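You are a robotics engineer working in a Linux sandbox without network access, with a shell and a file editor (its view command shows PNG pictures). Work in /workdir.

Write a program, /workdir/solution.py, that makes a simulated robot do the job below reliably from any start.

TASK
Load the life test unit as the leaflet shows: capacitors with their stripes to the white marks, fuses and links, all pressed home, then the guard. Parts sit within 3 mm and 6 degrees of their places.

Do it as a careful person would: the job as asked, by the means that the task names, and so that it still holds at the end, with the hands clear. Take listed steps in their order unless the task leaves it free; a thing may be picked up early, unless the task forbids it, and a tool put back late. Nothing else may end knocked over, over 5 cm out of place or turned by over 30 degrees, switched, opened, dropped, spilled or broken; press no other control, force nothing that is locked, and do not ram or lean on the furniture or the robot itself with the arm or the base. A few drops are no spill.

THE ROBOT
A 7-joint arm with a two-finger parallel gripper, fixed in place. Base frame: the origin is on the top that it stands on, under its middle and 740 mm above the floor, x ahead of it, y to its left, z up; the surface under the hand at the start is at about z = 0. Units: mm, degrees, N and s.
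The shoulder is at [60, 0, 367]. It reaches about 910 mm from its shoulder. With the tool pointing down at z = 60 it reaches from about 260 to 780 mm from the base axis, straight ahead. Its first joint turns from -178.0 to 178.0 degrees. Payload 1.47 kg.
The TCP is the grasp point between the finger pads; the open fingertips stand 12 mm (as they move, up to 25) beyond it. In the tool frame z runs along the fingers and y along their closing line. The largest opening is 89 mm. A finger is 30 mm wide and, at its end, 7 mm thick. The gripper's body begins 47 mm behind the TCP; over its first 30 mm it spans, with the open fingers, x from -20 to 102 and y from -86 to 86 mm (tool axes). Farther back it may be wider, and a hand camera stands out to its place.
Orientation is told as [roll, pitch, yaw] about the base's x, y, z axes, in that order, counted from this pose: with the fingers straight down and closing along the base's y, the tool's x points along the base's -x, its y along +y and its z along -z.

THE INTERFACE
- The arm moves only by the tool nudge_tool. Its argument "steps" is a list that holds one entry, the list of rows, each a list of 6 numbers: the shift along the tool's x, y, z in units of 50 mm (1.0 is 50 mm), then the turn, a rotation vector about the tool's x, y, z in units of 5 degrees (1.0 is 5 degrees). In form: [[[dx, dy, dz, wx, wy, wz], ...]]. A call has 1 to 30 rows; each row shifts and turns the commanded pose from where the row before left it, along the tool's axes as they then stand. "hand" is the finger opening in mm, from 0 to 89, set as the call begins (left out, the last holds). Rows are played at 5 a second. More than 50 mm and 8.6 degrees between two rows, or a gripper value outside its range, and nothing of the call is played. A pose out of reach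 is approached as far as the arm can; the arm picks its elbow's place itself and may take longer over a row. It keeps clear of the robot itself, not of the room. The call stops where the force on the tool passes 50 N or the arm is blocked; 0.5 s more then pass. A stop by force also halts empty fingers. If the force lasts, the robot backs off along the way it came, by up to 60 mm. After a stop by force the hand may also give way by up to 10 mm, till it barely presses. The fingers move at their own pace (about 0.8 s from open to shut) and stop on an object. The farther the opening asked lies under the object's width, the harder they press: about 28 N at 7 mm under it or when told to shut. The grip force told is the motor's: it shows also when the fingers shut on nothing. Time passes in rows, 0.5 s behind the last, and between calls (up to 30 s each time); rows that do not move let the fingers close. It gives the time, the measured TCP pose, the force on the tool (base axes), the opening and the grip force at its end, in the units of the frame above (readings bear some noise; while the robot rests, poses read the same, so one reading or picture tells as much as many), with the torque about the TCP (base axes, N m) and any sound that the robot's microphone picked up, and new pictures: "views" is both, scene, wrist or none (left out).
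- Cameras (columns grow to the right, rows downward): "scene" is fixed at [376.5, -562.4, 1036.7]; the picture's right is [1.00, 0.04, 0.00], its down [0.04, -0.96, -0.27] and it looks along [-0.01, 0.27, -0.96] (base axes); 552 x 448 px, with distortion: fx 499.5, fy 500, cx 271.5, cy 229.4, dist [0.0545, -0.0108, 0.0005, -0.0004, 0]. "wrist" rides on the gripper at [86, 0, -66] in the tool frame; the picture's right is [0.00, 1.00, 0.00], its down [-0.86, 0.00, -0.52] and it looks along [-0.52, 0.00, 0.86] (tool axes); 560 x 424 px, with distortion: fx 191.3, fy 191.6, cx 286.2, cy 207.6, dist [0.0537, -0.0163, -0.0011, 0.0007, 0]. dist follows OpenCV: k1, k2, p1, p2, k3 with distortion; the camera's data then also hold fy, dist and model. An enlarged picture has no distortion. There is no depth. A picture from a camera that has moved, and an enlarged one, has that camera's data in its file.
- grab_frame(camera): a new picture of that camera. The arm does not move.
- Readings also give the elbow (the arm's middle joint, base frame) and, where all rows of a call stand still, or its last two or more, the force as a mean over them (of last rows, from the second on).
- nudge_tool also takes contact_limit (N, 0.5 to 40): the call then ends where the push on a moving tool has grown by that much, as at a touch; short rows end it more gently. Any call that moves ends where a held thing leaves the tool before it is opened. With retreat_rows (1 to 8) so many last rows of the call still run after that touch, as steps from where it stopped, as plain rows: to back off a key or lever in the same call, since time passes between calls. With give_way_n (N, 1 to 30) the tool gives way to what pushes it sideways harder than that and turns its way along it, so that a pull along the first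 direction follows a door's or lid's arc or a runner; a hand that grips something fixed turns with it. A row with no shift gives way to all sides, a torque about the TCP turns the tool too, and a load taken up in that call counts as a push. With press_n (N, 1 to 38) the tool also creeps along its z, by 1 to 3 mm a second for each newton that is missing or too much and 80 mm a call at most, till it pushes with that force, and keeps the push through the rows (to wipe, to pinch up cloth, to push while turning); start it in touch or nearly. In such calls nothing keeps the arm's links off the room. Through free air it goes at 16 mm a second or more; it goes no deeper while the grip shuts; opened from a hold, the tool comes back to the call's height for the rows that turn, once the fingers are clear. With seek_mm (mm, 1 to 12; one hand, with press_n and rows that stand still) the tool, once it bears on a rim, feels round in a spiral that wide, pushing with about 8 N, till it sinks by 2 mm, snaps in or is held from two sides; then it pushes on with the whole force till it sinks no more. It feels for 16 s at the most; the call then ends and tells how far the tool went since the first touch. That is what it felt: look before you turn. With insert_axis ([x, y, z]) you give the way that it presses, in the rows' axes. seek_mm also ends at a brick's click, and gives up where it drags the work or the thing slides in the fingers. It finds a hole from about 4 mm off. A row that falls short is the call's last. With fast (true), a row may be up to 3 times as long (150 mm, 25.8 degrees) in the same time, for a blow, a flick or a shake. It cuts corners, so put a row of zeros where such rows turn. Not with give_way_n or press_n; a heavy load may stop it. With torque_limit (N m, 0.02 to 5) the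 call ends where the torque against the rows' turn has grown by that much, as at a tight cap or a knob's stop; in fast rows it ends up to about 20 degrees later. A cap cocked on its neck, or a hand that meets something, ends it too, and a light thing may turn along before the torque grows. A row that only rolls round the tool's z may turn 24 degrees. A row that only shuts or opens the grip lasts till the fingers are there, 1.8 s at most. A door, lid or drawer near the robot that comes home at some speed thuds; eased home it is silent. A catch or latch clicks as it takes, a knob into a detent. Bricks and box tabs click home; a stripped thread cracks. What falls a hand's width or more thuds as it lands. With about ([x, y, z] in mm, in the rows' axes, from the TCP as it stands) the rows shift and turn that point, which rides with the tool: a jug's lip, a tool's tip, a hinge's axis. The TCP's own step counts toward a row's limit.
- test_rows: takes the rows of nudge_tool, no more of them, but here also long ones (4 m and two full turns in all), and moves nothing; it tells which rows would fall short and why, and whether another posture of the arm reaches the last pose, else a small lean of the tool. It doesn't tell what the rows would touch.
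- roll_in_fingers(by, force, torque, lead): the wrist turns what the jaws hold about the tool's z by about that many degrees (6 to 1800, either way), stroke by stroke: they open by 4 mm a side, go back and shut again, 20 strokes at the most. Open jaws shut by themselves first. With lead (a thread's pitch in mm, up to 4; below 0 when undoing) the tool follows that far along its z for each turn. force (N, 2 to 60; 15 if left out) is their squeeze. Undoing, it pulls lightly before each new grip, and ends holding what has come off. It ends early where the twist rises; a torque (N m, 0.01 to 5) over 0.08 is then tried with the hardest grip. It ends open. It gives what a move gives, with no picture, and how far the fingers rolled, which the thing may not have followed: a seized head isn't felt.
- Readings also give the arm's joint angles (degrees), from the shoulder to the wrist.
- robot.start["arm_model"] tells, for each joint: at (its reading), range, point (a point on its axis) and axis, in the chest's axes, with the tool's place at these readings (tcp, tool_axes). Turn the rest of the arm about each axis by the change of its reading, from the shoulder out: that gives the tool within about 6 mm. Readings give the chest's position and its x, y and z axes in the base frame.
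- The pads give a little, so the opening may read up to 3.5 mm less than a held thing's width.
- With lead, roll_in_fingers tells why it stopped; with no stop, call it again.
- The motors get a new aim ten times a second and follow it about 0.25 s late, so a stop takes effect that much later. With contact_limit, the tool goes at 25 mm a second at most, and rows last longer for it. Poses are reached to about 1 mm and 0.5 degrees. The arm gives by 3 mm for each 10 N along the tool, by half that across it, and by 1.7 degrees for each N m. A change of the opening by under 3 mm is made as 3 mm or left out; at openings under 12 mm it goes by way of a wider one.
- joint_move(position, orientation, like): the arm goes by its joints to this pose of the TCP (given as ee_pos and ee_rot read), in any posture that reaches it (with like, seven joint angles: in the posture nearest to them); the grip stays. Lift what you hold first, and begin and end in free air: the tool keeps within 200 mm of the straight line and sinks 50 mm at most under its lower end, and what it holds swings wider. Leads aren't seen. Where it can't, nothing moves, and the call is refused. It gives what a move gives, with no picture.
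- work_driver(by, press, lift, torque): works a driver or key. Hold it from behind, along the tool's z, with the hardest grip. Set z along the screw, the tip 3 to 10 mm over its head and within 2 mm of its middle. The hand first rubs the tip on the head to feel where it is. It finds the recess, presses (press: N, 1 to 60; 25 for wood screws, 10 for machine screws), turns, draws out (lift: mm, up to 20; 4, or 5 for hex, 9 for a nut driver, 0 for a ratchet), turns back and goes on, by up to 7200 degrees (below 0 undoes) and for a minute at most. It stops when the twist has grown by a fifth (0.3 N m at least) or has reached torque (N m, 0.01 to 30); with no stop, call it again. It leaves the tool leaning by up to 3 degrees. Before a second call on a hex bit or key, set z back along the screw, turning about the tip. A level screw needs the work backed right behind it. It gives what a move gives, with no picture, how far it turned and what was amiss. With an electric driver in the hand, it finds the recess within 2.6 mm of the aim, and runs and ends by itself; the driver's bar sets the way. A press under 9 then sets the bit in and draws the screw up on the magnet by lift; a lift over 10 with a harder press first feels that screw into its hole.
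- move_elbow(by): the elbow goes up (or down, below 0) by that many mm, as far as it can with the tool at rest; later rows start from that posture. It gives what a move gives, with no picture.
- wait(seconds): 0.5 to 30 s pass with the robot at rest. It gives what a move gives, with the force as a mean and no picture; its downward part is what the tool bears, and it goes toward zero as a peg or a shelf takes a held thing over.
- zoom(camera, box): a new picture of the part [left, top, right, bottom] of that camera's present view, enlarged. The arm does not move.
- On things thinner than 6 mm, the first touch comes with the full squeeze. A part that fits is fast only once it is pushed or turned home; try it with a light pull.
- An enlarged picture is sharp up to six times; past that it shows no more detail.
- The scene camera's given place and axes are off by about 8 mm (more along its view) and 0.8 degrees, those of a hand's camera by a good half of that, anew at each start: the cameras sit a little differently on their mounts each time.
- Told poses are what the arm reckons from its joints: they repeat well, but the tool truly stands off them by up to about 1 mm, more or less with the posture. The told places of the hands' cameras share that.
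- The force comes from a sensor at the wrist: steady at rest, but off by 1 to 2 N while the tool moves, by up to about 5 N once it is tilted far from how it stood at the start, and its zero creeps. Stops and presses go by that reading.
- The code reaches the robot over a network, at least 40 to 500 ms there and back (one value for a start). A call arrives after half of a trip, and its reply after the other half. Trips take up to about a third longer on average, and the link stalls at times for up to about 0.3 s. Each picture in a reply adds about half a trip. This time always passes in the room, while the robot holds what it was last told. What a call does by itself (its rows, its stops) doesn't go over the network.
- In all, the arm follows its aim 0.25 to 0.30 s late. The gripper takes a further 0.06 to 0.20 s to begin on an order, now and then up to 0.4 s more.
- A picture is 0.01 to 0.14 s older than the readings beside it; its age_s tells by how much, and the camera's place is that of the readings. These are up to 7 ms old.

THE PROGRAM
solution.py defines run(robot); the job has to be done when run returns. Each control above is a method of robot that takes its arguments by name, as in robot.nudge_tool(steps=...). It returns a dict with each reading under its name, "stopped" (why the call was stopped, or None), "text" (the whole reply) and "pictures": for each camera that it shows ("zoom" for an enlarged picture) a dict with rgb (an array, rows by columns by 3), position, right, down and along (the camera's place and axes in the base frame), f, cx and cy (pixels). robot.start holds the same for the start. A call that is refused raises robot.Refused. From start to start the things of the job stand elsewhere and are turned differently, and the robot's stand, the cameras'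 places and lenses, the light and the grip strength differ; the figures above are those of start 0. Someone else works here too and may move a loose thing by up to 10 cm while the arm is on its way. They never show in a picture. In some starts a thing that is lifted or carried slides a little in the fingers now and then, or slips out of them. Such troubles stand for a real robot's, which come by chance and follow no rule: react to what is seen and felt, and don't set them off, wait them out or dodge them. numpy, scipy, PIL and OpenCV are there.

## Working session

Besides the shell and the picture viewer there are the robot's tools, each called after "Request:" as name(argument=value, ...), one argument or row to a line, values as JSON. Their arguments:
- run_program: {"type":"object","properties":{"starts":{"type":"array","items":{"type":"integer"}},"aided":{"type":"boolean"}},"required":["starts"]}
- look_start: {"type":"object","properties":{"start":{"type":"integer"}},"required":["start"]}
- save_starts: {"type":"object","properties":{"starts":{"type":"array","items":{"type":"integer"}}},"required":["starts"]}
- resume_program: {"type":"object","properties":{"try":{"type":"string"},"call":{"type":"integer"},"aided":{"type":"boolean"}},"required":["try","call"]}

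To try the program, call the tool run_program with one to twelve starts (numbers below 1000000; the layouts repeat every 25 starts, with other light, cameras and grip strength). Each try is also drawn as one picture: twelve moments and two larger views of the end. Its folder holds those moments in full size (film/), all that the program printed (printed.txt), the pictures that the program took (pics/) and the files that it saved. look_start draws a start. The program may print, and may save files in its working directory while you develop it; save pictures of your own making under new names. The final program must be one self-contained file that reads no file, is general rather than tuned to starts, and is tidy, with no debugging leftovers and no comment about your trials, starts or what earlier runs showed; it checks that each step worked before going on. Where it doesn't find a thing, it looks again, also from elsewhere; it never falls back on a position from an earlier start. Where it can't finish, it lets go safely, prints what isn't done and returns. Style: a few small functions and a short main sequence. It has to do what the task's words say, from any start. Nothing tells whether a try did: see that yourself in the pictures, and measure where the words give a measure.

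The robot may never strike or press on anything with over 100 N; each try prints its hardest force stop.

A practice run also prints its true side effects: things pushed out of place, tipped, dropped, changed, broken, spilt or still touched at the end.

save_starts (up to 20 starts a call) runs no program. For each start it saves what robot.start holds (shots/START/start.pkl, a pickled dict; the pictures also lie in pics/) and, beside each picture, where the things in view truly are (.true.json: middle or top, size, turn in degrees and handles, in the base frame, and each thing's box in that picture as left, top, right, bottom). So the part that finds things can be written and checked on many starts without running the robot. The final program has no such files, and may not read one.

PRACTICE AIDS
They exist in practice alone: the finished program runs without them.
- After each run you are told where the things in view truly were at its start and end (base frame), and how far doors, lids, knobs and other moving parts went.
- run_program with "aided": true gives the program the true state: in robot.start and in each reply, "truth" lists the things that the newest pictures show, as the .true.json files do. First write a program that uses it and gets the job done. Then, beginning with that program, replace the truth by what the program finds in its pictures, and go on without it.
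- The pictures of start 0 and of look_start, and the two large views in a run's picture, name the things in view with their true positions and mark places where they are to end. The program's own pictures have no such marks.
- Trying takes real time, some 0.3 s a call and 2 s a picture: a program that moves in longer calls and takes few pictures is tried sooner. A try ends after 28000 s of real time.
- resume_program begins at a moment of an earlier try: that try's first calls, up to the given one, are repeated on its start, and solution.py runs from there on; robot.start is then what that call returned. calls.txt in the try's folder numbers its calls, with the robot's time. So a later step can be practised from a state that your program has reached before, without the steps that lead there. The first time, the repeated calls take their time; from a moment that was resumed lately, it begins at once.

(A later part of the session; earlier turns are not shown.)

```bash
cd /workdir; cat src/d_camera.py src/e_bench.py
```

```text
# ---------------------------------------------------------------- cameras

class View:
    """A picture with its camera; `mount` corrects the told place and `gains` the colour cast."""

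    def __init__(self, picture, mount=np.eye(4), gains=1.0):
        axes = np.c_[picture["right"], picture["down"], picture["along"]]
        self.told = pose(Rotation.from_matrix(axes).as_matrix(), picture["position"])
        self.pose = self.told @ mount
        self.rgb = (picture["rgb"] * np.float32(gains)).astype(np.float32)
        self.f, self.centre = picture["f"], np.array([picture["cx"], picture["cy"]])
        self.bend = picture.get("dist", (0.0, 0.0))[:2]
        self.size = np.array(self.rgb.shape[1::-1])

    def depth(self, points):
        return (points - self.pose[:3, 3]) @ self.pose[:3, 2]

    def project(self, points):
        q = (np.asarray(points, float) - self.pose[:3, 3]) @ self.pose[:3, :3]
        u = q[..., :2] / np.maximum(q[..., 2:], 1.0)
        r2 = np.minimum((u * u).sum(-1, keepdims=True), 3.0)
        return u * (1 + self.bend[0] * r2 + self.bend[1] * r2 * r2) * self.f + self.centre

    def at_height(self, pixel, z):
        ray = self.pose[:3, :3] @ np.append((pixel - self.centre) / self.f, 1)
        return self.pose[:3, 3] + ray * (z - self.pose[2, 3]) / ray[2]

    def shows(self, pixels, border=0):
        return ((pixels >= border) & (pixels <= self.size - 1 - border)).all(-1)

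    def plan(self, frame, half, scale, image=None):
        """The picture laid out flat on the frame's x-y plane, with columns along x and rows along y."""
        x, y = (np.arange(-round(h * scale), round(h * scale) + 1) / scale for h in half)
        points = frame[:3, 3] + x[None, :, None] * frame[:3, 0] + y[:, None, None] * frame[:3, 1]
        return sample(self.rgb if image is None else image, self.project(points))


def sample(image, pixels):
    """The image's values at these pixels; zero outside it."""
    count = pixels.size // 2
    places = np.zeros((count // 1000 + 1, 1000, 2), np.float32)
    places.reshape(-1, 2)[:count] = np.clip(pixels.reshape(-1, 2), -9, 9999)
    values = cv2.remap(image, places, None, cv2.INTER_LINEAR)
    return values.reshape((-1,) + image.shape[2:])[:count].reshape(pixels.shape[:-1] + image.shape[2:])


def blur(image, sigma):
    return cv2.GaussianBlur(np.asarray(image, np.float32), (0, 0), float(sigma))


def ramp(values, zero, one):
    return np.clip((values - zero) / (one - zero), 0, 1).astype(np.float32)


def tints(rgb):
    """Redness and blueness against green, free of the brightness, and the brightness itself."""
    logs = np.log(rgb + 8)
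    return logs[..., 0] - logs[..., 1], logs[..., 2] - logs[..., 1], rgb.max(-1)


def shade(rgb, name):
    """How much each pixel, from 0 to 1, has the colour of this material."""
    red, blue, light = tints(rgb)
    rules = {"pcb": lambda: ramp(red, -0.15, -0.35) * ramp(blue, 0.0, -0.12),
             "wood": lambda: ramp(red - blue, 0.2, 0.35) * ramp(red, 0.45, 0.3) * ramp(blue, -0.9, -0.7) * ramp(red, -0.1, 0),
             "table": lambda: ramp(blue - red, 0.25, 0.5) * ramp(blue, 0.05, 0.2),
             "white": lambda: ramp(np.abs(red - blue), 0.3, 0.15) * ramp(np.abs(red), 0.25, 0.12) * ramp(light, 70, 110),
             "metal": lambda: ramp(np.abs(red - blue), 0.3, 0.12) * ramp(np.abs(red), 0.25, 0.12),
             "gold": lambda: ramp(blue, -0.35, -0.5) * ramp(red, 0.45, 0.33),
             "blue": lambda: (ramp(blue - red, 0, 0.3) * ramp(blue, 0, 0.12) + ramp(blue - red, 0.7, 1.2)) / 2,
             "brown": lambda: ramp(red, 0.19, 0.27) * ramp(red, 0.75, 0.6) * ramp(blue, -0.6, -0.45) * ramp(light, 220, 170),
             "yellow": lambda: ramp(blue, -0.36, -0.55) * ramp(red, 0.38, 0.28),
             "orange": lambda: ramp(red, 0.24, 0.36) * ramp(red, 0.9, 0.75) * ramp(light / 500 - blue, 0.62, 0.76),
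             "red": lambda: ramp(red, 0.25, 0.6) * ramp(blue + 0.45 * red, -0.05, 0.1)}
    return rules[name]() * ramp(light, 15, 30)


class Eye:
    """Takes pictures and knows where the hand must stand for them."""

    def __init__(self, hand):
        self.hand, self.mount, self.gains = hand, np.eye(4), 1.0
        self.lens = View(hand.robot.start["pictures"]["wrist"])
        self.on_tool = inverse(hand.pose) @ self.lens.told

    def scene(self):
        return View(self.hand.call("grab_frame", camera="scene")["pictures"]["scene"])

    def snap(self, point, span):
        """An enlarged wrist picture that shows about `span` mm round the point."""
        self.lens.pose = self.hand.pose @ self.on_tool @ self.mount
        height = np.clip(span * self.lens.f / max(self.lens.depth(point), 30), self.lens.size[1] / 6, self.lens.size[1] / 1.25)
        half = self.lens.size / self.lens.size[1] * height / 2
        middle = np.clip(self.lens.project(point), half, self.lens.size - half)
        box = np.r_[middle - half, middle + half].tolist()
        return View(self.hand.call("zoom", camera="wrist", box=box)["pictures"]["zoom"], self.mount, self.gains)

    def tool_at(self, view):
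        """The tool's pose when the picture was taken."""
        return view.told @ inverse(self.on_tool)

    def stations(self, point, sights, ranges, lifts=(8, 20)):
        """Tool poses that show the point along each line of sight, clear above the fingers, at any roll."""
        poses = []
        for sight in sights:
            side = np.cross(sight, [1, 0.01, 0])
            frame = pose(np.c_[side / norm(side), np.cross(sight, side) / norm(side), sight], point)
            for roll, far, lift in grid(np.arange(0, 360, 30), ranges, lifts):
                poses.append(frame @ shift(z=-far) @ turn("z", roll) @ turn("x", -lift) @ inverse(self.on_tool))
        return np.array(poses)

    def look(self, point, span, sights, ranges, solids, wish=None):
        """Picture the point from the handiest station that is clear and has a free line of sight."""
        hand, poses = self.hand, self.stations(point, sights, ranges)
        lenses = (poses @ self.on_tool)[:, :3, 3]
        lines = point + (lenses - point)[:, None] * np.linspace(0.2, 1, 17)[:, None]
        spheres = np.concatenate([hand_spheres(hand.width), hand.load])
        free = (gap_of(spheres, poses, solids + STAND + CLUTTER) > 24) & (clearance(lines, np.zeros(17), solids + STAND) > 8)
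        poses = poses[free]
        effort = apart(hand.pose, poses)[1] / 200 + (1 + poses[:, 2, 2]) * 2 + (0 if wish is None else wish(poses))
        order = np.argsort(effort)
        for batch in np.array_split(order, len(order) // 60 + 1):
            if not len(batch):
                break
            postures, costs = hand.arm.postures(poses[batch], solids, hand.joints)
            for i in np.argsort(costs + effort[batch])[:min(3, np.isfinite(costs).sum())]:
                try:
                    hand.travel(poses[batch[i]], solids + CLUTTER, postures[i])
                except Setback:
                    continue
                hand.rest()
                return self.snap(point, span)
        raise Setback("no place to look from")


def sight(lean, bearing):
    """A line of sight that looks down, `lean` degrees off the vertical, towards the bearing."""
    return (turn("z", bearing) @ turn("y", -lean))[:3, :3] @ -UP


def sights_round(*leans, step=45):
    return [sight(lean, bearing) for lean in leans for bearing in (range(0, 360, step) if lean else [0])]


# ---------------------------------------------------------------- finding the unit, the board and the leaflet

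def drawing(half, scale, shapes):
    """A template from (x, y, length, width, value) rectangles; a width of 0 makes a disc."""
    x, y = np.meshgrid(*(np.arange(-round(h * scale), round(h * scale) + 1) / scale for h in half))
    image = np.zeros(x.shape, np.float32)
    for cx, cy, length, width, value in shapes:
        inset = (np.minimum(length / 2 - np.abs(x - cx), width / 2 - np.abs(y - cy)) if width
                 else length / 2 - np.hypot(x - cx, y - cy))
        image += (value - image) * np.clip(inset * scale + 0.5, 0, 1)
    return image


def peak(scores):
    """The best score and its place, in pixels from the middle."""
    row, column = np.unravel_index(scores.argmax(), scores.shape)
    place = np.array([column, row], float)
    if 0 < row < scores.shape[0] - 1 and 0 < column < scores.shape[1] - 1:
        for axis, (a, b, c) in enumerate([scores[row, column - 1:column + 2], scores[row - 1:row + 2, column]]):
            place[axis] += (a - c) / (2 * min(a - 2 * b + c, -1e-9))
    return scores.max(), place - (np.array(scores.shape[::-1]) - 1) / 2


def mosaic(views, images, frame, half, scale):
    """The mean of the views' images, laid out flat on the frame."""
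    cover = sum(view.plan(frame, half, scale, np.ones(image.shape, np.float32)) for view, image in zip(views, images))
    return sum(view.plan(frame, half, scale, image) for view, image in zip(views, images)) / np.maximum(cover, 1)


def search_plan(views, layers, half, scale, guess, radius, yaws):
    """Where on the bench the (material, height, shapes) layers fit best; returns a score up to 1 and the frame."""
    smooth = [blur(view.rgb, max(0.5, 0.4 * view.f / max(view.depth(guess[:3, 3]), 200) / scale)) for view in views]
    prepared = [([shade(rgb, name) for rgb in smooth], z, drawing(half, scale, shapes)) for name, z, shapes in layers]
    full = sum(np.maximum(template, 0).sum() for _, _, template in prepared)
    best = (-np.inf, guess)
    for yaw in yaws:
        frame = guess @ turn("z", yaw)
        scores = sum(cv2.matchTemplate(mosaic(views, masks, frame @ shift(z=z), np.add(half, radius), scale),
                                       template, cv2.TM_CCORR) for masks, z, template in prepared)
        score, place = peak(scores / full)
        if score > best[0]:
            best = (score, frame @ shift(*place / scale))
    return best


def search_unit(view, guess, radius, yaws=np.arange(0, 360, 6)):
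    pcb = [(0, 0, 270, 240, -1), (0, 0, 228, 198, 1)] + [(s.x, s.y, 37, 18, -1) for s in SOCKETS[6:]]
    layers = [("pcb", PCB_TOP, pcb)] + [(s.kind.colour, s.z, [(s.x, s.y, 36, 17, 10)]) for s in SOCKETS[6:9]]
    _, frame = search_plan([view], layers, (135, 120), 0.2, guess, radius, yaws)
    return search_plan([view], layers, (135, 120), 0.7, frame, 12, np.arange(-5, 5.1, 1))


def search_kit(views, guess, radius=220, yaws=np.arange(0, 360, 3)):
    outline = [(0, 0, 760, 380, -1), (0, 0, 700, 320, 1), (0, 0, 330, 320, 0.3), (243, 85, 200, 130, 0)]
    holders = [(x, y, d, 0, 6) for x, y, d in RINGS] + [(*slot, 6) for slot in SLOTS]
    layers = [("wood", BOARD_TOP, outline), ("table", 0, [(0, 0, 760, 380, 1), (0, 0, 700, 320, -1)]),
              ("white", 22, holders)]
    _, frame = search_plan(views, layers, (380, 190), 0.15, guess, radius, yaws)
    return search_plan(views, layers, (380, 190), 0.5, frame, 15, np.arange(-3, 3.1, 0.5))


Landmark = namedtuple("Landmark", "point half shapes")


def socket_landmarks(socket):
    kind, x, y, z = socket
    if kind.family == "capacitor":
        holes = [shape for dy in (-5, 5) for shape in [(0, dy, 4.4, 0, 1), (0, dy, 2.6, 0, -1)]]
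        return [Landmark((x, y, z), (4, 9), holes),
                Landmark((x, y - kind.size[0] / 2 - 3.2, COLLAR_TOP), (8, 3.5), [(0, 0, 10.6, 3.2, 1)])]
    if kind.family == "fuse":
        return [Landmark((x, y, z - 1), (21, 12), [(0, 0, 36.6, 17.6, 1)])]
    return [Landmark((x, y, z), (15, 5), [shape for dx in (-9.5, 9.5) for shape in [(dx, 0, 6.8, 0, 1), (dx, 0, 5, 0, 0)]])]


def holder_landmarks():
    return ([Landmark((x, y, RING_TOP), (11.5, 11.5), [(0, 0, d, 0, 1), (0, 0, 16, 0, 0)]) for x, y, d in RINGS]
            + [Landmark((x, y, SLOT_TOP), (16, b / 2 - 1), [(0, 0, a, b, 1), (0, 0, 26, b - 10, 0)]) for x, y, a, b in SLOTS])


def spot(view, frame, landmarks, radius, scale=5):
    """The landmarks that show within `radius` of their places, and their pixels."""
    points, pixels = [], []
    for point, half, shapes in landmarks:
        patch = frame @ shift(*point)
        if not view.shows(view.project(apply(patch, grid([-half[0], half[0]], [-half[1], half[1]], [0]))), 3).all():
            continue
        plan = view.plan(patch, np.add(half, radius), scale)
        grey = plan[..., 0] if half[0] > 20 else plan[..., 2] if half[0] > 11 else plan.mean(2)
        score, place = peak(cv2.matchTemplate(grey, blur(drawing(half, scale, shapes), 0.3 * scale), cv2.TM_CCOEFF_NORMED))
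        if score > 0.62 and np.abs(place).max() < radius * scale - 1:
            points.append(point)
            pixels.append(view.project(apply(patch, [(*place / scale, 0)])[0]))
    return np.reshape(points, (-1, 3)), np.reshape(pixels, (-1, 2))


def align(views, frame, landmarks, radii, least=4):
    """Move a frame on the bench till its landmarks fall on what the views show."""
    for radius in radii:
        found = [(view, *spot(view, frame, landmarks, radius)) for view in views]
        points = np.concatenate([p for _, p, _ in found])
        if len(points) < least:
            raise Setback("too few landmarks are in sight")
        seen = np.array([view.at_height(u, p[2]) for view, ps, us in found for p, u in zip(ps, us)])
        fit = least_squares(lambda v: np.r_[(apply(frame @ flat(*v), points) - seen)[:, :2].ravel(), 0.2 * v[2]],
                            np.zeros(3), loss="soft_l1", f_scale=0.3)
        frame = frame @ flat(*fit.x)
    if (norm(fit.fun[:-1].reshape(-1, 2)) < 1.2).sum() < least:
        raise Setback("the landmarks do not agree")
    return frame


def calibrate(views, unit):
    """From several views of the unit: the wrist camera's true seat on the hand, and the unit's frame."""
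    landmarks = [mark for socket in SOCKETS for mark in socket_landmarks(socket)]
    frames = [search_unit(view, unit, 40, np.arange(-6, 7, 3))[1] for view in views]
    state = np.zeros(12)

    def unpack(v):
        return twist(v[:6]), unit @ twist(v[6:])

    def errors(v):
        mount, frame = unpack(v)
        rows = [v * [0.08, 0.08, 0.08, 0.4, 0.4, 0.4, 0, 0, 1, 1, 1, 0]]
        for view, (points, pixels) in zip(views, found):
            view.pose = view.told @ mount
            rows.append((view.project(apply(frame, points)) - pixels).ravel())
        return np.concatenate(rows)

    for radius in (4, 2.5, 1.5):
        found = [spot(view, frame, landmarks, radius) for view, frame in zip(views, frames)]
        state = least_squares(errors, state, loss="soft_l1", f_scale=0.5).x
        misfit = np.abs(errors(state)[12:])
        frames = [unpack(state)[1]] * len(views)
    if sum(len(points) >= 6 for points, _ in found) < 3 or np.median(misfit) > 0.8:
        raise Setback("the wrist camera could not be calibrated on the unit")
    marks = apply(frames[0], [socket_landmarks(socket)[1].point for socket in SOCKETS[:6]])
    white = np.concatenate([sample(view.rgb, view.project(marks)) for view in views])
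    white = white[white.min(1) > 60]
    return *unpack(state), np.median(white[:, 1:2] / white, 0)


def search_leaflet(views, kit):
    """The leaflet stands behind the board; its pale sheet is matched in its own leaning plane."""
    width, height = LEAFLET_SIZE
    masks = [2 * shade(blur(view.rgb, 1.5), "white") - shade(view.rgb, "table") for view in views]
    rim = np.linspace(-1, 1, 15)
    edge = np.array([(width / 2 * s, 0, 0, 0, 0, 1) for s in np.r_[rim, rim]]
                    + [(width / 2 * side, 0, height * 0.3 * (1 + s), -side, 0, 0) for s in rim for side in (-1, 1)])

    def scores(states, band):
        sheets = kit @ flat(*states.T) @ turn("x", -LEAFLET_LEAN)
        inner, outer = (apply(sheets, edge[:, :3] + sign * band * edge[:, 3:]) for sign in (1, -1))
        total = 0
        for view, mask in zip(views, masks):
            a, b = view.project(inner), view.project(outer)
            total = total + ((sample(mask, a) - sample(mask, b)) * (view.shows(a) & view.shows(b))).mean(1)
        return total / len(views)

    states = grid(np.arange(-260, 261, 14), np.arange(170, 361, 7), np.arange(-24, 25, 3))
    for band, spread in ((9, 0), (6, 4), (4, 2), (3, 1)):
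        states = states + RANDOM.normal(size=states.shape) * [1.5, 1, 0.3] * spread
        score = scores(states, band)
        states = np.repeat(states[np.argsort(-score)[:15]], 40, 0)
    return score.max(), kit @ flat(*states[0])


def silhouettes(view, solids, margin=0.0):
    """An image that is 1 where these solids stand in the view."""
    image = np.zeros(view.rgb.shape[:2], np.float32)
    for solid in solids:
        corners = np.vstack([circle(1, z) for z in (-1, 1)]) if solid.round else grid(*[np.linspace(-1, 1, 7)] * 3)
        points = apply(solid.pose, corners * (solid.half + margin))
        points = points[view.depth(points) > 30]
        if len(points) > 3:
            cv2.fillConvexPoly(image, cv2.convexHull(view.project(points).round().astype(np.int32)), 1.0)
    return image


def part_mask(view, kind, kit):
    """The pixels of this kind's colour; off the board a blue one has to be bluer than the table, and not in shade."""
    smooth = blur(view.rgb, 0.8)
    mask = shade(smooth, kind.colour)
    if kind is not BLUE:
        return mask
    board, (red, blue, light) = silhouettes(view, kit_solids(kit)[:1], -2), tints(smooth)
    table = (mask > 0.4) * (1 - board)
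    usual_tint, usual_light = (blur(image * table, 25) / (blur(table, 25) + 1e-3) for image in (blue - red, light))
    return np.where(board > 0, ramp(mask, 0.2, 0.6), ramp(blue - red - usual_tint, 0.08, 0.3) * ramp(light - usual_light, -60, -30))


def spot_parts(views, kind, kit, height, others):
    """Places near the board that look like a part of this kind, best first; `others` are left out."""
    frame, half, scale = kit @ shift(0, 40, height), (520, 300), 0.5
    size = {"capacitor": kind.size[0] + 2, "guard": 26}.get(kind.family, 22)
    core, rim = drawing((40, 40), scale, [(0, 0, size, 0, 1)]), drawing((40, 40), scale, [(0, 0, 78, 0, 1), (0, 0, 56, 0, 0)])
    total = cover = best = 0
    for view in views:
        shown = 1 - silhouettes(view, others, 1.5)
        mask, seen = (view.plan(frame, half, scale, image) for image in (part_mask(view, kind, kit) * shown, shown))
        inner, outer, known, round_known = (cv2.filter2D(image, -1, kernel / kernel.sum(), borderType=cv2.BORDER_CONSTANT)
                                            for image in (mask, seen) for kernel in (core, rim))
        score = inner - outer / np.maximum(round_known, 0.3) * known
        if kind is LINK:
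            gold = blur(view.plan(frame, half, scale, shade(view.rgb, "gold") * shown), 2)
            score *= 0.6 + 0.6 * ramp(cv2.dilate(gold, np.ones((21, 21))), 0.02, 0.12)
        total, cover, best = total + score, cover + known, np.maximum(best, score)
    scores = blur((total / np.maximum(cover, 1) + best) / 2, 1)
    rows, columns = np.nonzero((scores == cv2.dilate(scores, np.ones((13, 13)))) & (scores > 0.08))
    places = apply(frame, np.c_[columns / scale - half[0], rows / scale - half[1], 0 * rows])
    scores = scores[rows, columns] * (1 - 0.6 * ramp(distance(kit_solids(kit)[0], places * [1, 1, 0]), 30, 60))
    return places[np.argsort(-scores)]
```

```bash
cd /workdir; cat src/f_fit.py src/g_plan.py
```

```text
# ---------------------------------------------------------------- fitting a part's pose to pictures

# Rows of skin: point, normal times area, material. Rows of edges: point, length along it, the two normals.
Shape = namedtuple("Shape", "skin edges")
BODY, STRIPE, LID, PIN = range(4)


def edge_rows(a, b, first, second):
    count = int(norm(b - a) / 3.5) + 1
    return [np.r_[a + (b - a) * (i + 0.5) / count, (b - a) / count, first, second] for i in range(count)]


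def convex_piece(corners, spacing):
    """Points spread over the hull of these corners, and the hull's edges."""
    hull = ConvexHull(corners)
    normals, (a, b, c) = hull.equations[:, :3], np.swapaxes(corners[hull.simplices], 0, 1)
    count = int(hull.area / spacing ** 2)
    face = np.searchsorted(np.cumsum(norm(np.cross(b - a, c - a)) / 2), (np.arange(count) + 0.5) * hull.area / count)
    u, v = np.sort(np.arange(1, count + 1)[:, None] * [0.7548777, 0.5698403] % 1, 1).T[..., None]
    skin = np.c_[a[face] * u + b[face] * (v - u) + c[face] * (1 - v), normals[face] * hull.area / count]
    edges = []
    for i, (triangle, neighbours) in enumerate(zip(hull.simplices, hull.neighbors)):
        for k, j in enumerate(neighbours):
            start, end = corners[np.delete(triangle, k)]
            if i < j and normals[i] @ normals[j] < 0.9999 and norm(end - start) > 1.9:
                edges += edge_rows(start, end, normals[i], normals[j])
    return skin, np.array(edges).reshape(-1, 12)


def capacitor_markings(radius, top):
    """The borders of the stripe, of the bare lid and of the white tab on it."""
    rows = []
    for a, b in zip(circle(radius + 0.1, 1.5 - top, [-21, 21]), circle(radius + 0.1, top - 1.5, [-21, 21])):
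        rows += edge_rows(a, b, a * [1, 1, 0] / radius, np.zeros(3))
    lid = circle(0.74 * radius, top + 0.1, np.arange(30, 331, 15))
    tab = np.array([(-4, 5.5 - radius), (-4, 1 - radius), (4, 1 - radius), (4, 5.5 - radius), (-4, 5.5 - radius)])
    for path in (lid, np.c_[tab, np.full(5, top + 0.4)]):
        for a, b in zip(path, path[1:]):
            rows += edge_rows(a, b, UP, np.zeros(3))
    return np.array(rows)


@cache
def shape_of(kind):
    half, bevel, signs = np.array(kind.size) / 2, kind.bevel, grid([-1, 1], [-1, 1], [-1, 1])
    low, tip = -half[2], -half[2] - kind.pin_length
    if kind.family == "capacitor":
        corners = [circle(half[0] - a, side * (half[2] - b)) for a, b in ((0, bevel), (bevel, 0)) for side in (-1, 1)]
        pins = [np.vstack([circle(0.9, z, np.arange(0, 360, 60)) for z in (low, tip)]) + [0, y, 0] for y in (-5, 5)]
    else:
        spokes = grid([0, 1], [0, 1], [0, 1])[1:]
        corners = [sign * (half - bevel + bevel * spokes / norm(spokes)[:, None]) for sign in signs]
        pins = {"fuse": [grid([x - 4.1, x + 4.1], [-0.5, 0.5], [low, tip]) for x in (-8, 8)], "guard": [],
                "link": [np.vstack([circle(2, z, np.arange(0, 360, 45)) for z in (low, tip + 1)]) + [x, 0, 0]
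                         for x in (-9.5, 9.5)]}[kind.family]
    pieces = [convex_piece(np.vstack(corners), np.sqrt(half[0] * half[2]) / 4)] + [convex_piece(pin, 3.2) for pin in pins]
    skin, edges = (np.vstack(rows) for rows in zip(*pieces))
    x, y, z = skin[:, :3].T
    material = np.where(z < low - 0.01, PIN, BODY)
    if kind.family == "capacitor":
        material[(z > half[2] - 0.01) & (np.hypot(x, y) < 0.74 * half[0])] = LID
        material[(y < 5 - half[0]) & (np.abs(x) < 0.34 * half[0]) & (z > low + bevel)] = STRIPE
        edges = np.vstack([edges, capacitor_markings(half[0], half[2])])
    return Shape(np.c_[skin, material], edges)


def unhidden(kind, points, eyes):
    """False for those points of the pins that lie behind the body."""
    half = np.array(kind.size) / 2
    under, above = -half[2] - points[:, 2], eyes[:, 2] - points[:, 2]
    crossing = points[:, :2] + (eyes - points)[:, :2] * (under / np.maximum(above, 1e-6))[:, None]
    inside = norm(crossing) < half[0] if kind.family == "capacitor" else (np.abs(crossing) < half[:2]).all(1)
    return (under < 0.01) | ~inside


def carry(poses, points):
    """Carry each point by a pose of its own."""
    return np.einsum("nij,nj->ni", poses[:, :3, :3], points) + poses[:, :3, 3]


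class Evidence:
    """What one view tells about a part of this kind: its colours and its edges."""

    def __init__(self, view, kind, place):
        self.view, self.kind, self.shape = copy(view), kind, shape_of(kind)
        self.scale = view.f / view.depth(place)
        smooth = blur(view.rgb, max(0.7, 0.2 * self.scale))
        red, blue, light = tints(smooth)
        self.body, white = shade(smooth, kind.colour), shade(smooth, "white")
        pin = shade(smooth, "gold" if kind is LINK else "metal")
        self.materials = np.dstack([2 * self.body - 1, 1.5 * white - self.body - 0.5, 0.3 - 1.3 * self.body,
                                    1.5 * pin - self.body - 0.3])
        if kind.family == "fuse":
            self.materials[..., BODY] = np.maximum(self.materials[..., BODY], ramp(light, 235, 248) - 1.05)
        self.tones = np.dstack([red, blue, 0.6 * np.log(light + 8)])
        dx, dy = (cv2.Sobel(self.tones, -1, *order, scale=self.scale / 8) for order in ((1, 0), (0, 1)))
        xx, xy, yy = (dx * dx).sum(2), (dx * dy).sum(2), (dy * dy).sum(2)
        grain = np.dstack([xx - yy, 2 * xy]) / (xx + yy + 0.02)[..., None]
        self.grains = {width: blur(grain, width * self.scale) * np.hypot(1, 1.6 * width) for width in (1.2, 0.4)}

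    def outline(self, poses):
        """The edges that show for each pose: its index, the points, their pixels and the edges' run in pixels."""
        edges, eyes = self.shape.edges, apply(inverse(poses), [self.view.pose[:3, 3]])[:, 0]
        first, second = (eyes @ n.T > (edges[:, :3] * n).sum(1) for n in (edges[:, 6:9], edges[:, 9:]))
        which, row = np.nonzero(first != second)
        keep = unhidden(self.kind, edges[row, :3], eyes[which])
        which, edges = which[keep], edges[row[keep]]
        pixels = self.view.project(carry(poses[which], edges[:, :3]))
        return which, edges[:, :3], pixels, self.view.project(carry(poses[which], edges[:, :3] + edges[:, 3:6])) - pixels

    def score(self, poses, width):
        skin, eyes = self.shape.skin, apply(inverse(poses), [self.view.pose[:3, 3]])[:, 0]
        areas = (eyes @ skin[:, 3:6].T - (skin[:, :3] * skin[:, 3:6]).sum(1)) / norm(eyes)[:, None]
        which, row = np.nonzero(areas > 0)
        values = sample(self.materials, self.view.project(carry(poses[which], skin[row, :3])))
        values = values[np.arange(len(row)), skin[row, 6].astype(int)] * unhidden(self.kind, skin[row, :3], eyes[which])
        facing = areas[which, row] / norm(skin[:, 3:6])[row]
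        region = np.bincount(which, values * areas[which, row] * np.where(values < 0, ramp(facing, 0, 0.45), 1), len(poses))
        which, _, pixels, run = self.outline(poses)
        double = np.c_[run[:, 1] ** 2 - run[:, 0] ** 2, -2 * run[:, 0] * run[:, 1]] / (norm(run) + 1e-6)[:, None]
        along = (sample(self.grains[width], pixels) * double).sum(1) / self.scale
        return region + 4 * np.bincount(which, along - 0.25 * norm(run) / self.scale, len(poses))

    def misses(self, T, reach):
        """For each edge point its place, image normal, the way (mm) to the edge found within reach, and weights."""
        _, points, pixels, run = self.outline(T[None])
        normals = run[:, ::-1] * [1, -1] / (norm(run) + 1e-6)[:, None]
        steps = np.arange(-reach - 0.2, reach + 0.21, 0.1)
        lines = pixels[:, None] + normals[:, None] * steps[:, None] * self.scale
        tones = sum(sample(self.tones, lines + run[:, None] * s) for s in (-0.25, 0, 0.25)) / 3
        slope = norm(tones[:, 4:] - tones[:, :-4]) / 0.4
        crest = np.c_[np.zeros(len(slope), bool), (slope[:, 1:-1] >= slope[:, :-2]) & (slope[:, 1:-1] > slope[:, 2:])]
        best = (np.sqrt(slope[:, :-1]) * crest * np.exp(-0.5 * (steps[2:-3] / reach) ** 2)).argmax(1)
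        a, b, c = (slope[np.arange(len(best)), np.maximum(best + k, 0)] for k in (-1, 0, 1))
        way = steps[2 + best] + 0.05 * (a - c) / np.minimum(a - 2 * b + c, -1e-6)
        lengths = norm(run) / self.scale * self.view.shows(pixels, 3)
        return points, normals, way, lengths, ramp(b, 0.04, 0.15) * (best > 0)


def climb(score, poses, spreads, width, brood=14):
    """Improve each pose by random steps of shrinking size; returns the poses and scores, best first."""
    for spread in spreads:
        steps = RANDOM.normal(size=(len(poses), brood, 6)) * spread * np.array([1, 1, 1, 4, 4, 4])
        steps[:, 0] = 0
        steps[:, 1::2] *= 0.4
        young = poses[:, None] @ twist(steps)
        scores = score(young.reshape(-1, 4, 4), width).reshape(len(poses), brood)
        poses = young[np.arange(len(poses)), scores.argmax(1)]
    return poses[np.argsort(-scores.max(1))], np.sort(scores.max(1))[::-1]


def likenesses(kind):
    """The turns that leave a part's body looking nearly the same."""
    if kind.family == "capacitor":
        return (turn("y", [0, 180])[:, None] @ turn("z", np.arange(0, 360, 15))).reshape(-1, 4, 4)
    return turn("y", [0, 90, 180, 270])


def polish(evidences, T, prior=None):
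    """Draw the pose onto the edges; also tells for each view the share of the outline that has an edge under it.

    Views may slide a little against each other, as the arm's told poses are not exact.
    `prior` maps poses to further residuals, each scaled so that 1 counts like an edge point 1 mm off.
    """
    probes, count = twist(np.vstack([np.zeros(6), 0.01 * np.eye(6)])), len(evidences)
    slides = np.zeros(2 * count)
    for reach in (1.8, 1.6, 1.2, 0.8, 0.8, 0.6, 0.6):
        rows, support = [], []
        for evidence, own in zip(evidences, np.eye(count)):
            points, normals, way, lengths, strength = evidence.misses(T, reach)
            moved = (evidence.view.project(apply(T @ probes, points)) * normals).sum(2) / evidence.scale
            weights = np.sqrt(lengths / 3 * strength / (1 + (way / reach * 3) ** 2))
            rows.append(np.c_[100 * (moved[1:] - moved[0]).T, np.kron(own, normals), way] * weights[:, None])
            support.append((lengths * strength * (np.abs(way) < 0.4)).sum() / max(lengths.sum(), 60))
        if prior:
            extra = prior(T @ probes)
            rows.append(np.c_[100 * (extra[1:] - extra[0]).T, np.zeros((len(extra[0]), 2 * count)), -extra[0]])
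        stiffness = np.r_[[0.1] * 3, [0.03] * 3, [0.8 if count > 1 else 100] * 2 * count]
        rows = np.vstack(rows + [np.c_[np.diag(stiffness), -stiffness * np.r_[np.zeros(6), slides]]])
        step = np.linalg.lstsq(rows[:, :-1], rows[:, -1], rcond=None)[0]
        T, slides = T @ twist(step[:6]), slides + step[6:]
        for evidence, slide in zip(evidences, step[6:].reshape(-1, 2)):
            evidence.view.centre = evidence.view.centre + slide * evidence.scale
    return T, np.array(support)


Fit = namedtuple("Fit", "pose support colour margin")


def colour_share(evidence, T):
    """How much of the body that faces the camera has the part's colour."""
    skin = evidence.shape.skin
    eye = apply(inverse(T), [evidence.view.pose[:3, 3]])
    areas = np.maximum(((eye - skin[:, :3]) * skin[:, 3:6]).sum(1), 0) * (skin[:, 6] == BODY)
    return np.average(sample(evidence.body, evidence.view.project(apply(T, skin[:, :3]))), weights=areas)


def fit_part(views, kind, place, radius):
    """A part near this place, in any attitude, from two or more views; `margin` is its lead over the reversed pose."""
    evidences = [Evidence(view, kind, place) for view in views]

    def score(poses, width):
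        return sum(evidence.score(poses, width) for evidence in evidences)

    offsets = grid(*[np.arange(-radius, radius + 1, 2.0)] * 2, np.arange(-20, 21, 2.0))
    mass = sum(sample(blur(e.body, 7 * e.scale), e.view.project(place + offsets)) for e in evidences)
    middle = place + offsets[(mass / len(views) - 0.15 * (norm(offsets) / radius) ** 2).argmax()]
    poses = pose(Rotation.random(1200, RANDOM).as_matrix(), middle + 2.5 * RANDOM.normal(size=(1200, 3)))
    poses, _ = climb(score, poses[np.argsort(-score(poses, 1.2))[:30]], np.geomspace(3.5, 1.2, 9), 1.2)
    for count, width, spreads in ((8, 1.2, np.geomspace(1.5, 0.5, 7)), (4, 0.4, np.geomspace(0.8, 0.25, 7))):
        twins = poses[:count, None] @ likenesses(kind)
        scores = score(twins.reshape(-1, 4, 4), width).reshape(count, 2, -1)
        twins = twins.reshape(count, 2, -1, 4, 4)[np.arange(count)[:, None], [0, 1], scores.argmax(2)]
        poses, scores = climb(score, twins.reshape(-1, 4, 4), spreads, width)
    reverse = scores[poses[:, :3, 2] @ poses[0, :3, 2] < 0.5]
    T, support = polish(evidences, poses[0])
    return Fit(T, support, np.array([colour_share(e, T) for e in evidences]), scores[0] - reverse.max(initial=-999))


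def refit(view, kind, T, prior, spread):
    """Follow a known part in one view. It is taken to be about where it was, unless another pose fits clearly better.

    `prior(poses, trust)` gives residuals that hold what one view can't tell.
    """
    evidence = Evidence(view, kind, T[:3, 3])

    def score(poses, width):
        return evidence.score(poses, width) - 25 * (prior(poses, 0.2) ** 2).sum(1)

    stayed, (support,) = polish([evidence], T, lambda poses: prior(poses, 1))
    if support < 0.85:
        poses, _ = climb(score, np.repeat(T[None], 12, 0), np.geomspace(spread, 0.6, 10), 1.2)
        poses, _ = climb(score, poses[:4], np.geomspace(0.6, 0.2, 5), 0.4)
        moved, (better,) = polish([evidence], poses[0], lambda poses: prior(poses, 0.2))
        if better > support + 0.1:
            stayed, support = moved, better
    return Fit(stayed, support, colour_share(evidence, stayed), 0)


# ---------------------------------------------------------------- choosing grips

Grips = namedtuple("Grips", "pose width cost firm")
Goals = namedtuple("Goals", "pose cost most_lean")
Move = namedtuple("Move", "grip width opening firm way_in goal way_out postures cost")
HOVER, LEAD_IN, PECKS = 45.0, 5.5, 40


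@cache
def square_grips(kind):
    """Tool poses in the part's frame, with the width held and a cost that grows as the pads' hold shrinks."""
    width, depth, height = kind.size
    if kind.family == "capacitor":
        sides = [(turn("z", a), width, (2.5, height / 2 - 1), 0) for a in range(0, 360, 15)]
    else:
        sides = ([(turn("z", a), depth, (width / 2 - 1, height / 2 - 1), 0) for a in (0, 180)]
                 + [(turn("z", a), width, (depth / 2 - 1, height / 2 - 1), 2 * (kind is GUARD)) for a in (90, 270)]
                 + [(shift(z=-kind.pin_length / 2) @ turn("x", a), height + kind.pin_length, (10, 1.5), 5) for a in (90, 270)])
    step = 15 if kind.family == "capacitor" else 7.5
    lean, aside, reach = grid(np.arange(0, 360, step), np.arange(-20, 21, 4), np.arange(-10, 15, step / 4)).T
    poses, widths, costs = [], [], []
    for side, held, patch, extra in sides:
        tools = turn("y", lean) @ pose(DOWN) @ shift(aside, 0, reach - fingertip(held))
        face = grid(np.linspace(-0.85, 0.85, 7) * patch[0], [0], np.linspace(-0.92, 0.92, 13) * patch[1])
        x, _, z = np.moveaxis(apply(inverse(tools), face), -1, 0)
        on = (np.abs(x) < 15) & (z < fingertip(held) - 0.5) & (z > -5)
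        count = np.maximum(on.sum(1), 1)
        spread = np.sqrt(12 * sum((v * v * on).sum(1) / count - ((v * on).sum(1) / count) ** 2 for v in (x, z)) + 1e-6)
        good = (spread > 8) & (on.mean(1) > 0.17)
        if kind is GUARD:
            good &= gap_of(hand_spheres(held), side @ tools, part_solids(kind, np.eye(4))[1:]) > 2.5
        poses.append(side @ tools[good])
        widths.append(np.full(good.sum(), held))
        costs.append((extra + 2 * (1 - on.mean(1)) ** 2 + 3 * ramp(spread, 17, 8) + np.abs(aside) / 25)[good])
    return Grips(*map(np.concatenate, (poses, widths, costs)), True)


def levelling(kind, T):
    """The turn about a leaning capacitor's axis that brings its x axis uppermost."""
    return np.degrees(np.arctan2(T[2, 1], T[2, 0])) if kind.family == "capacitor" and abs(T[2, 2]) < 0.98 else 0


def firm_grips(part):
    grips = square_grips(part.kind)
    return grips._replace(pose=turn("z", levelling(part.kind, part.pose)) @ grips.pose)


def pinches(part):
    """Grips on any two spots that face each other: good enough to carry the part, as it lies, out of a tight place."""
    shape = shape_of(part.kind)
    points = np.vstack([shape.skin[:, :3], shape.edges[:, :3]])
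    on_pin = points[:, 2] < -part.kind.size[2] / 2 - 0.1
    yaw, lean, roll = grid(np.arange(0, 360, 10), np.arange(-45, 46, 15), [-15, 0, 15]).T
    tools = inverse(pose(part.pose[:3, :3])) @ turn("z", yaw) @ turn("y", lean) @ turn("x", roll) @ pose(DOWN)
    x, y, z = np.moveaxis(apply(inverse(tools), points).astype(np.float32), -1, 0)
    poses, widths, costs = [], [], []
    for aside, reach in grid(np.arange(-28, 29, 4), np.arange(-11, 11, 2.5)):
        inset = np.minimum(15 - np.abs(x - aside), reach - z)
        outer, spots, good = [], [], True
        for side in (y, -y):
            outer.append(np.where(inset > -1, side, -99).max(1))
            near = np.exp(np.where(inset > 2, 2 * (side - outer[-1][:, None]), -60))
            good &= near.max(1) > 0.1
            spots.append(near @ np.c_[points, on_pin] / near.sum(1, keepdims=True))
        width, line = outer[0] + outer[1], (spots[0] - spots[1])[:, :3]
        skew = np.degrees(np.arccos(np.clip((line * tools[:, :3, 1]).sum(1) / (norm(line) + 1e-6), -1, 1)))
        good &= (skew < 27) & (width > 6)
        poses.append((tools @ shift(aside, (outer[0] - outer[1]) / 2, reach - fingertip(np.maximum(width, 0))))[good])
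        widths.append(width[good].round())
        costs.append((3 + skew / 12 + norm((spots[0] + spots[1])[:, :3]) / 16 + 1.5 * (spots[0] + spots[1])[:, 3])[good])
    return Grips(*map(np.concatenate, (poses, widths, costs)), False)


def lean_of(tools):
    return np.degrees(np.arccos(np.clip(-tools[..., 2, 2], -1, 1)))


def strain(tools):
    """A rough cost of tool poses for the arm, from the lean and from where the wrist must be."""
    wrist = apply(tools, [(0, 0, -260)])[..., 0, :] - [60, 0, 367]
    return ((lean_of(tools) / 55) ** 2 + 4 * ramp(norm(wrist), 560, 760)
            + 4 * ramp(norm(wrist[..., :2]), 300, 120) + 100 * (norm(wrist) > 800))


def hand_gaps(tools, widths, slack, solids, sweep=True):
    """The gap round the hand at each pose; its body has to keep 5 mm more than the fingers."""
    gaps = np.zeros(len(tools))
    for width in np.unique(widths):
        fingers = finger_spheres(width + slack, width if sweep else None)
        gaps[widths == width] = gap_of(np.vstack([fingers, PALM + [0, 0, 0, 5]]), tools[widths == width], solids)
    return gaps


def ways_back(tools, widths, slack, solids):
    """For each pose the better way to back off, upwards between the fingers or along the tool, and its gap."""
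    along, across = -tools[:, :3, 2], tools[:, :3, 1]
    upwards = UP - across * across[:, 2:]
    ways = np.stack([upwards / norm(upwards)[:, None], along])
    gaps = np.array([np.min([hand_gaps(pose(p=way * far) @ tools, widths, slack, solids, False) - 0.05 * far
                             for far in (7, 16, 28, HOVER)], 0) for way in ways])
    best = (gaps[1] > gaps[0] + 2) & (gaps[0] < 3)
    return ways[best.astype(int), np.arange(len(tools))], gaps[best.astype(int), np.arange(len(tools))]


def plan_move(hand, grips, start, goals, floor, solids, misses):
    """The best way found to take a part from its pose to one of the goals with one grip, or None.

    Grips like those that have missed before count as worse.
    """
    arm, joints, (goals, goal_costs, most_lean) = hand.arm, hand.joints, goals
    picks = start @ grips.pose
    tips, tilts = apply(grips.pose, grid([-16, 16], [0], [24.5])), np.unique(goals[:, 2].round(3), axis=0).T
    above_board = (tips @ tilts[:3] + tilts[3]).min(1) > floor[-1].pose[2, 3] + floor[-1].half[2] + 0.5
    upright = -grips.pose[:, :3, 2] @ tilts[:3] > np.cos(np.radians(most_lean + 0.5))
    usable = np.flatnonzero((above_board & upright).any(1) & (lean_of(picks) < 70) & (np.abs(picks[:, 2, 1]) < 0.6)
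                            & ((tips @ start[2, :3]).min(1) + start[2, 3] > -1.5))
    usable = usable[hand_gaps(picks[usable], grips.width[usable], 5, floor) > 0.9]
    for slack in (10, 5):
        gaps = hand_gaps(picks[usable], grips.width[usable], slack, solids)
        free = usable[gaps > 0.5]
        costs = grips.cost[free] + strain(picks[free]) + 2 * ramp(gaps[gaps > 0.5], 4, 0) + 2 * np.abs(picks[free, 2, 1])
        for miss in misses:
            far, angle = apart(miss, picks[free])
            costs += 2 * ramp(far / 15 + angle / 30, 1.5, 0)
        keep = np.argsort(costs + RANDOM.random(len(costs)))[:60000 // len(goals)]
        free, costs = free[keep], costs[keep]
        puts = goals[None] @ grips.pose[free, None]
        totals = costs[:, None] + goal_costs + strain(puts) + 100 * (lean_of(puts) > most_lean + 0.5)
        order = np.argsort((totals + RANDOM.random(totals.shape)).ravel())[:(totals < 100).sum()]
        for batch in np.array_split(order, len(order) // 400 + 1)[:12]:
            i, j = np.unravel_index(batch, totals.shape)
            gaps = hand_gaps(puts[i, j], grips.width[free[i]], 6, floor + solids)
            total = totals[i, j] + 2 * ramp(gaps, 4, 0)
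            best = np.flatnonzero(gaps > 1)[:40]
            i, j, total = free[i[best]], j[best], total[best]
            if not len(best):
                continue
            ends = [picks[i], goals[j] @ grips.pose[i]]
            (way_in, gap_in), (way_out, gap_out) = (ways_back(tools, grips.width[i], room, floor + solids)
                                                    for tools, room in zip(ends, (slack, 6)))
            postures = []
            for tools, way in zip(ends, (way_in, way_out)):
                q, cost = arm.postures(tools, floor + solids, joints)
                q, arrived = arm.solve(pose(p=way * HOVER) @ tools, q, 12)
                total = total + cost / 2 + np.where(arrived, 0, np.inf)
                postures.append(q)
            total[np.minimum(gap_in, gap_out) < 0] = np.inf
            k = total.argmin()
            if np.isfinite(total[k]):
                width = grips.width[i[k]]
                return Move(grips.pose[i[k]], width, width + slack, grips.firm, way_in[k], goals[j[k]], way_out[k],
                            [q[k] for q in postures], total[k] + (slack < 10))
    return None
```

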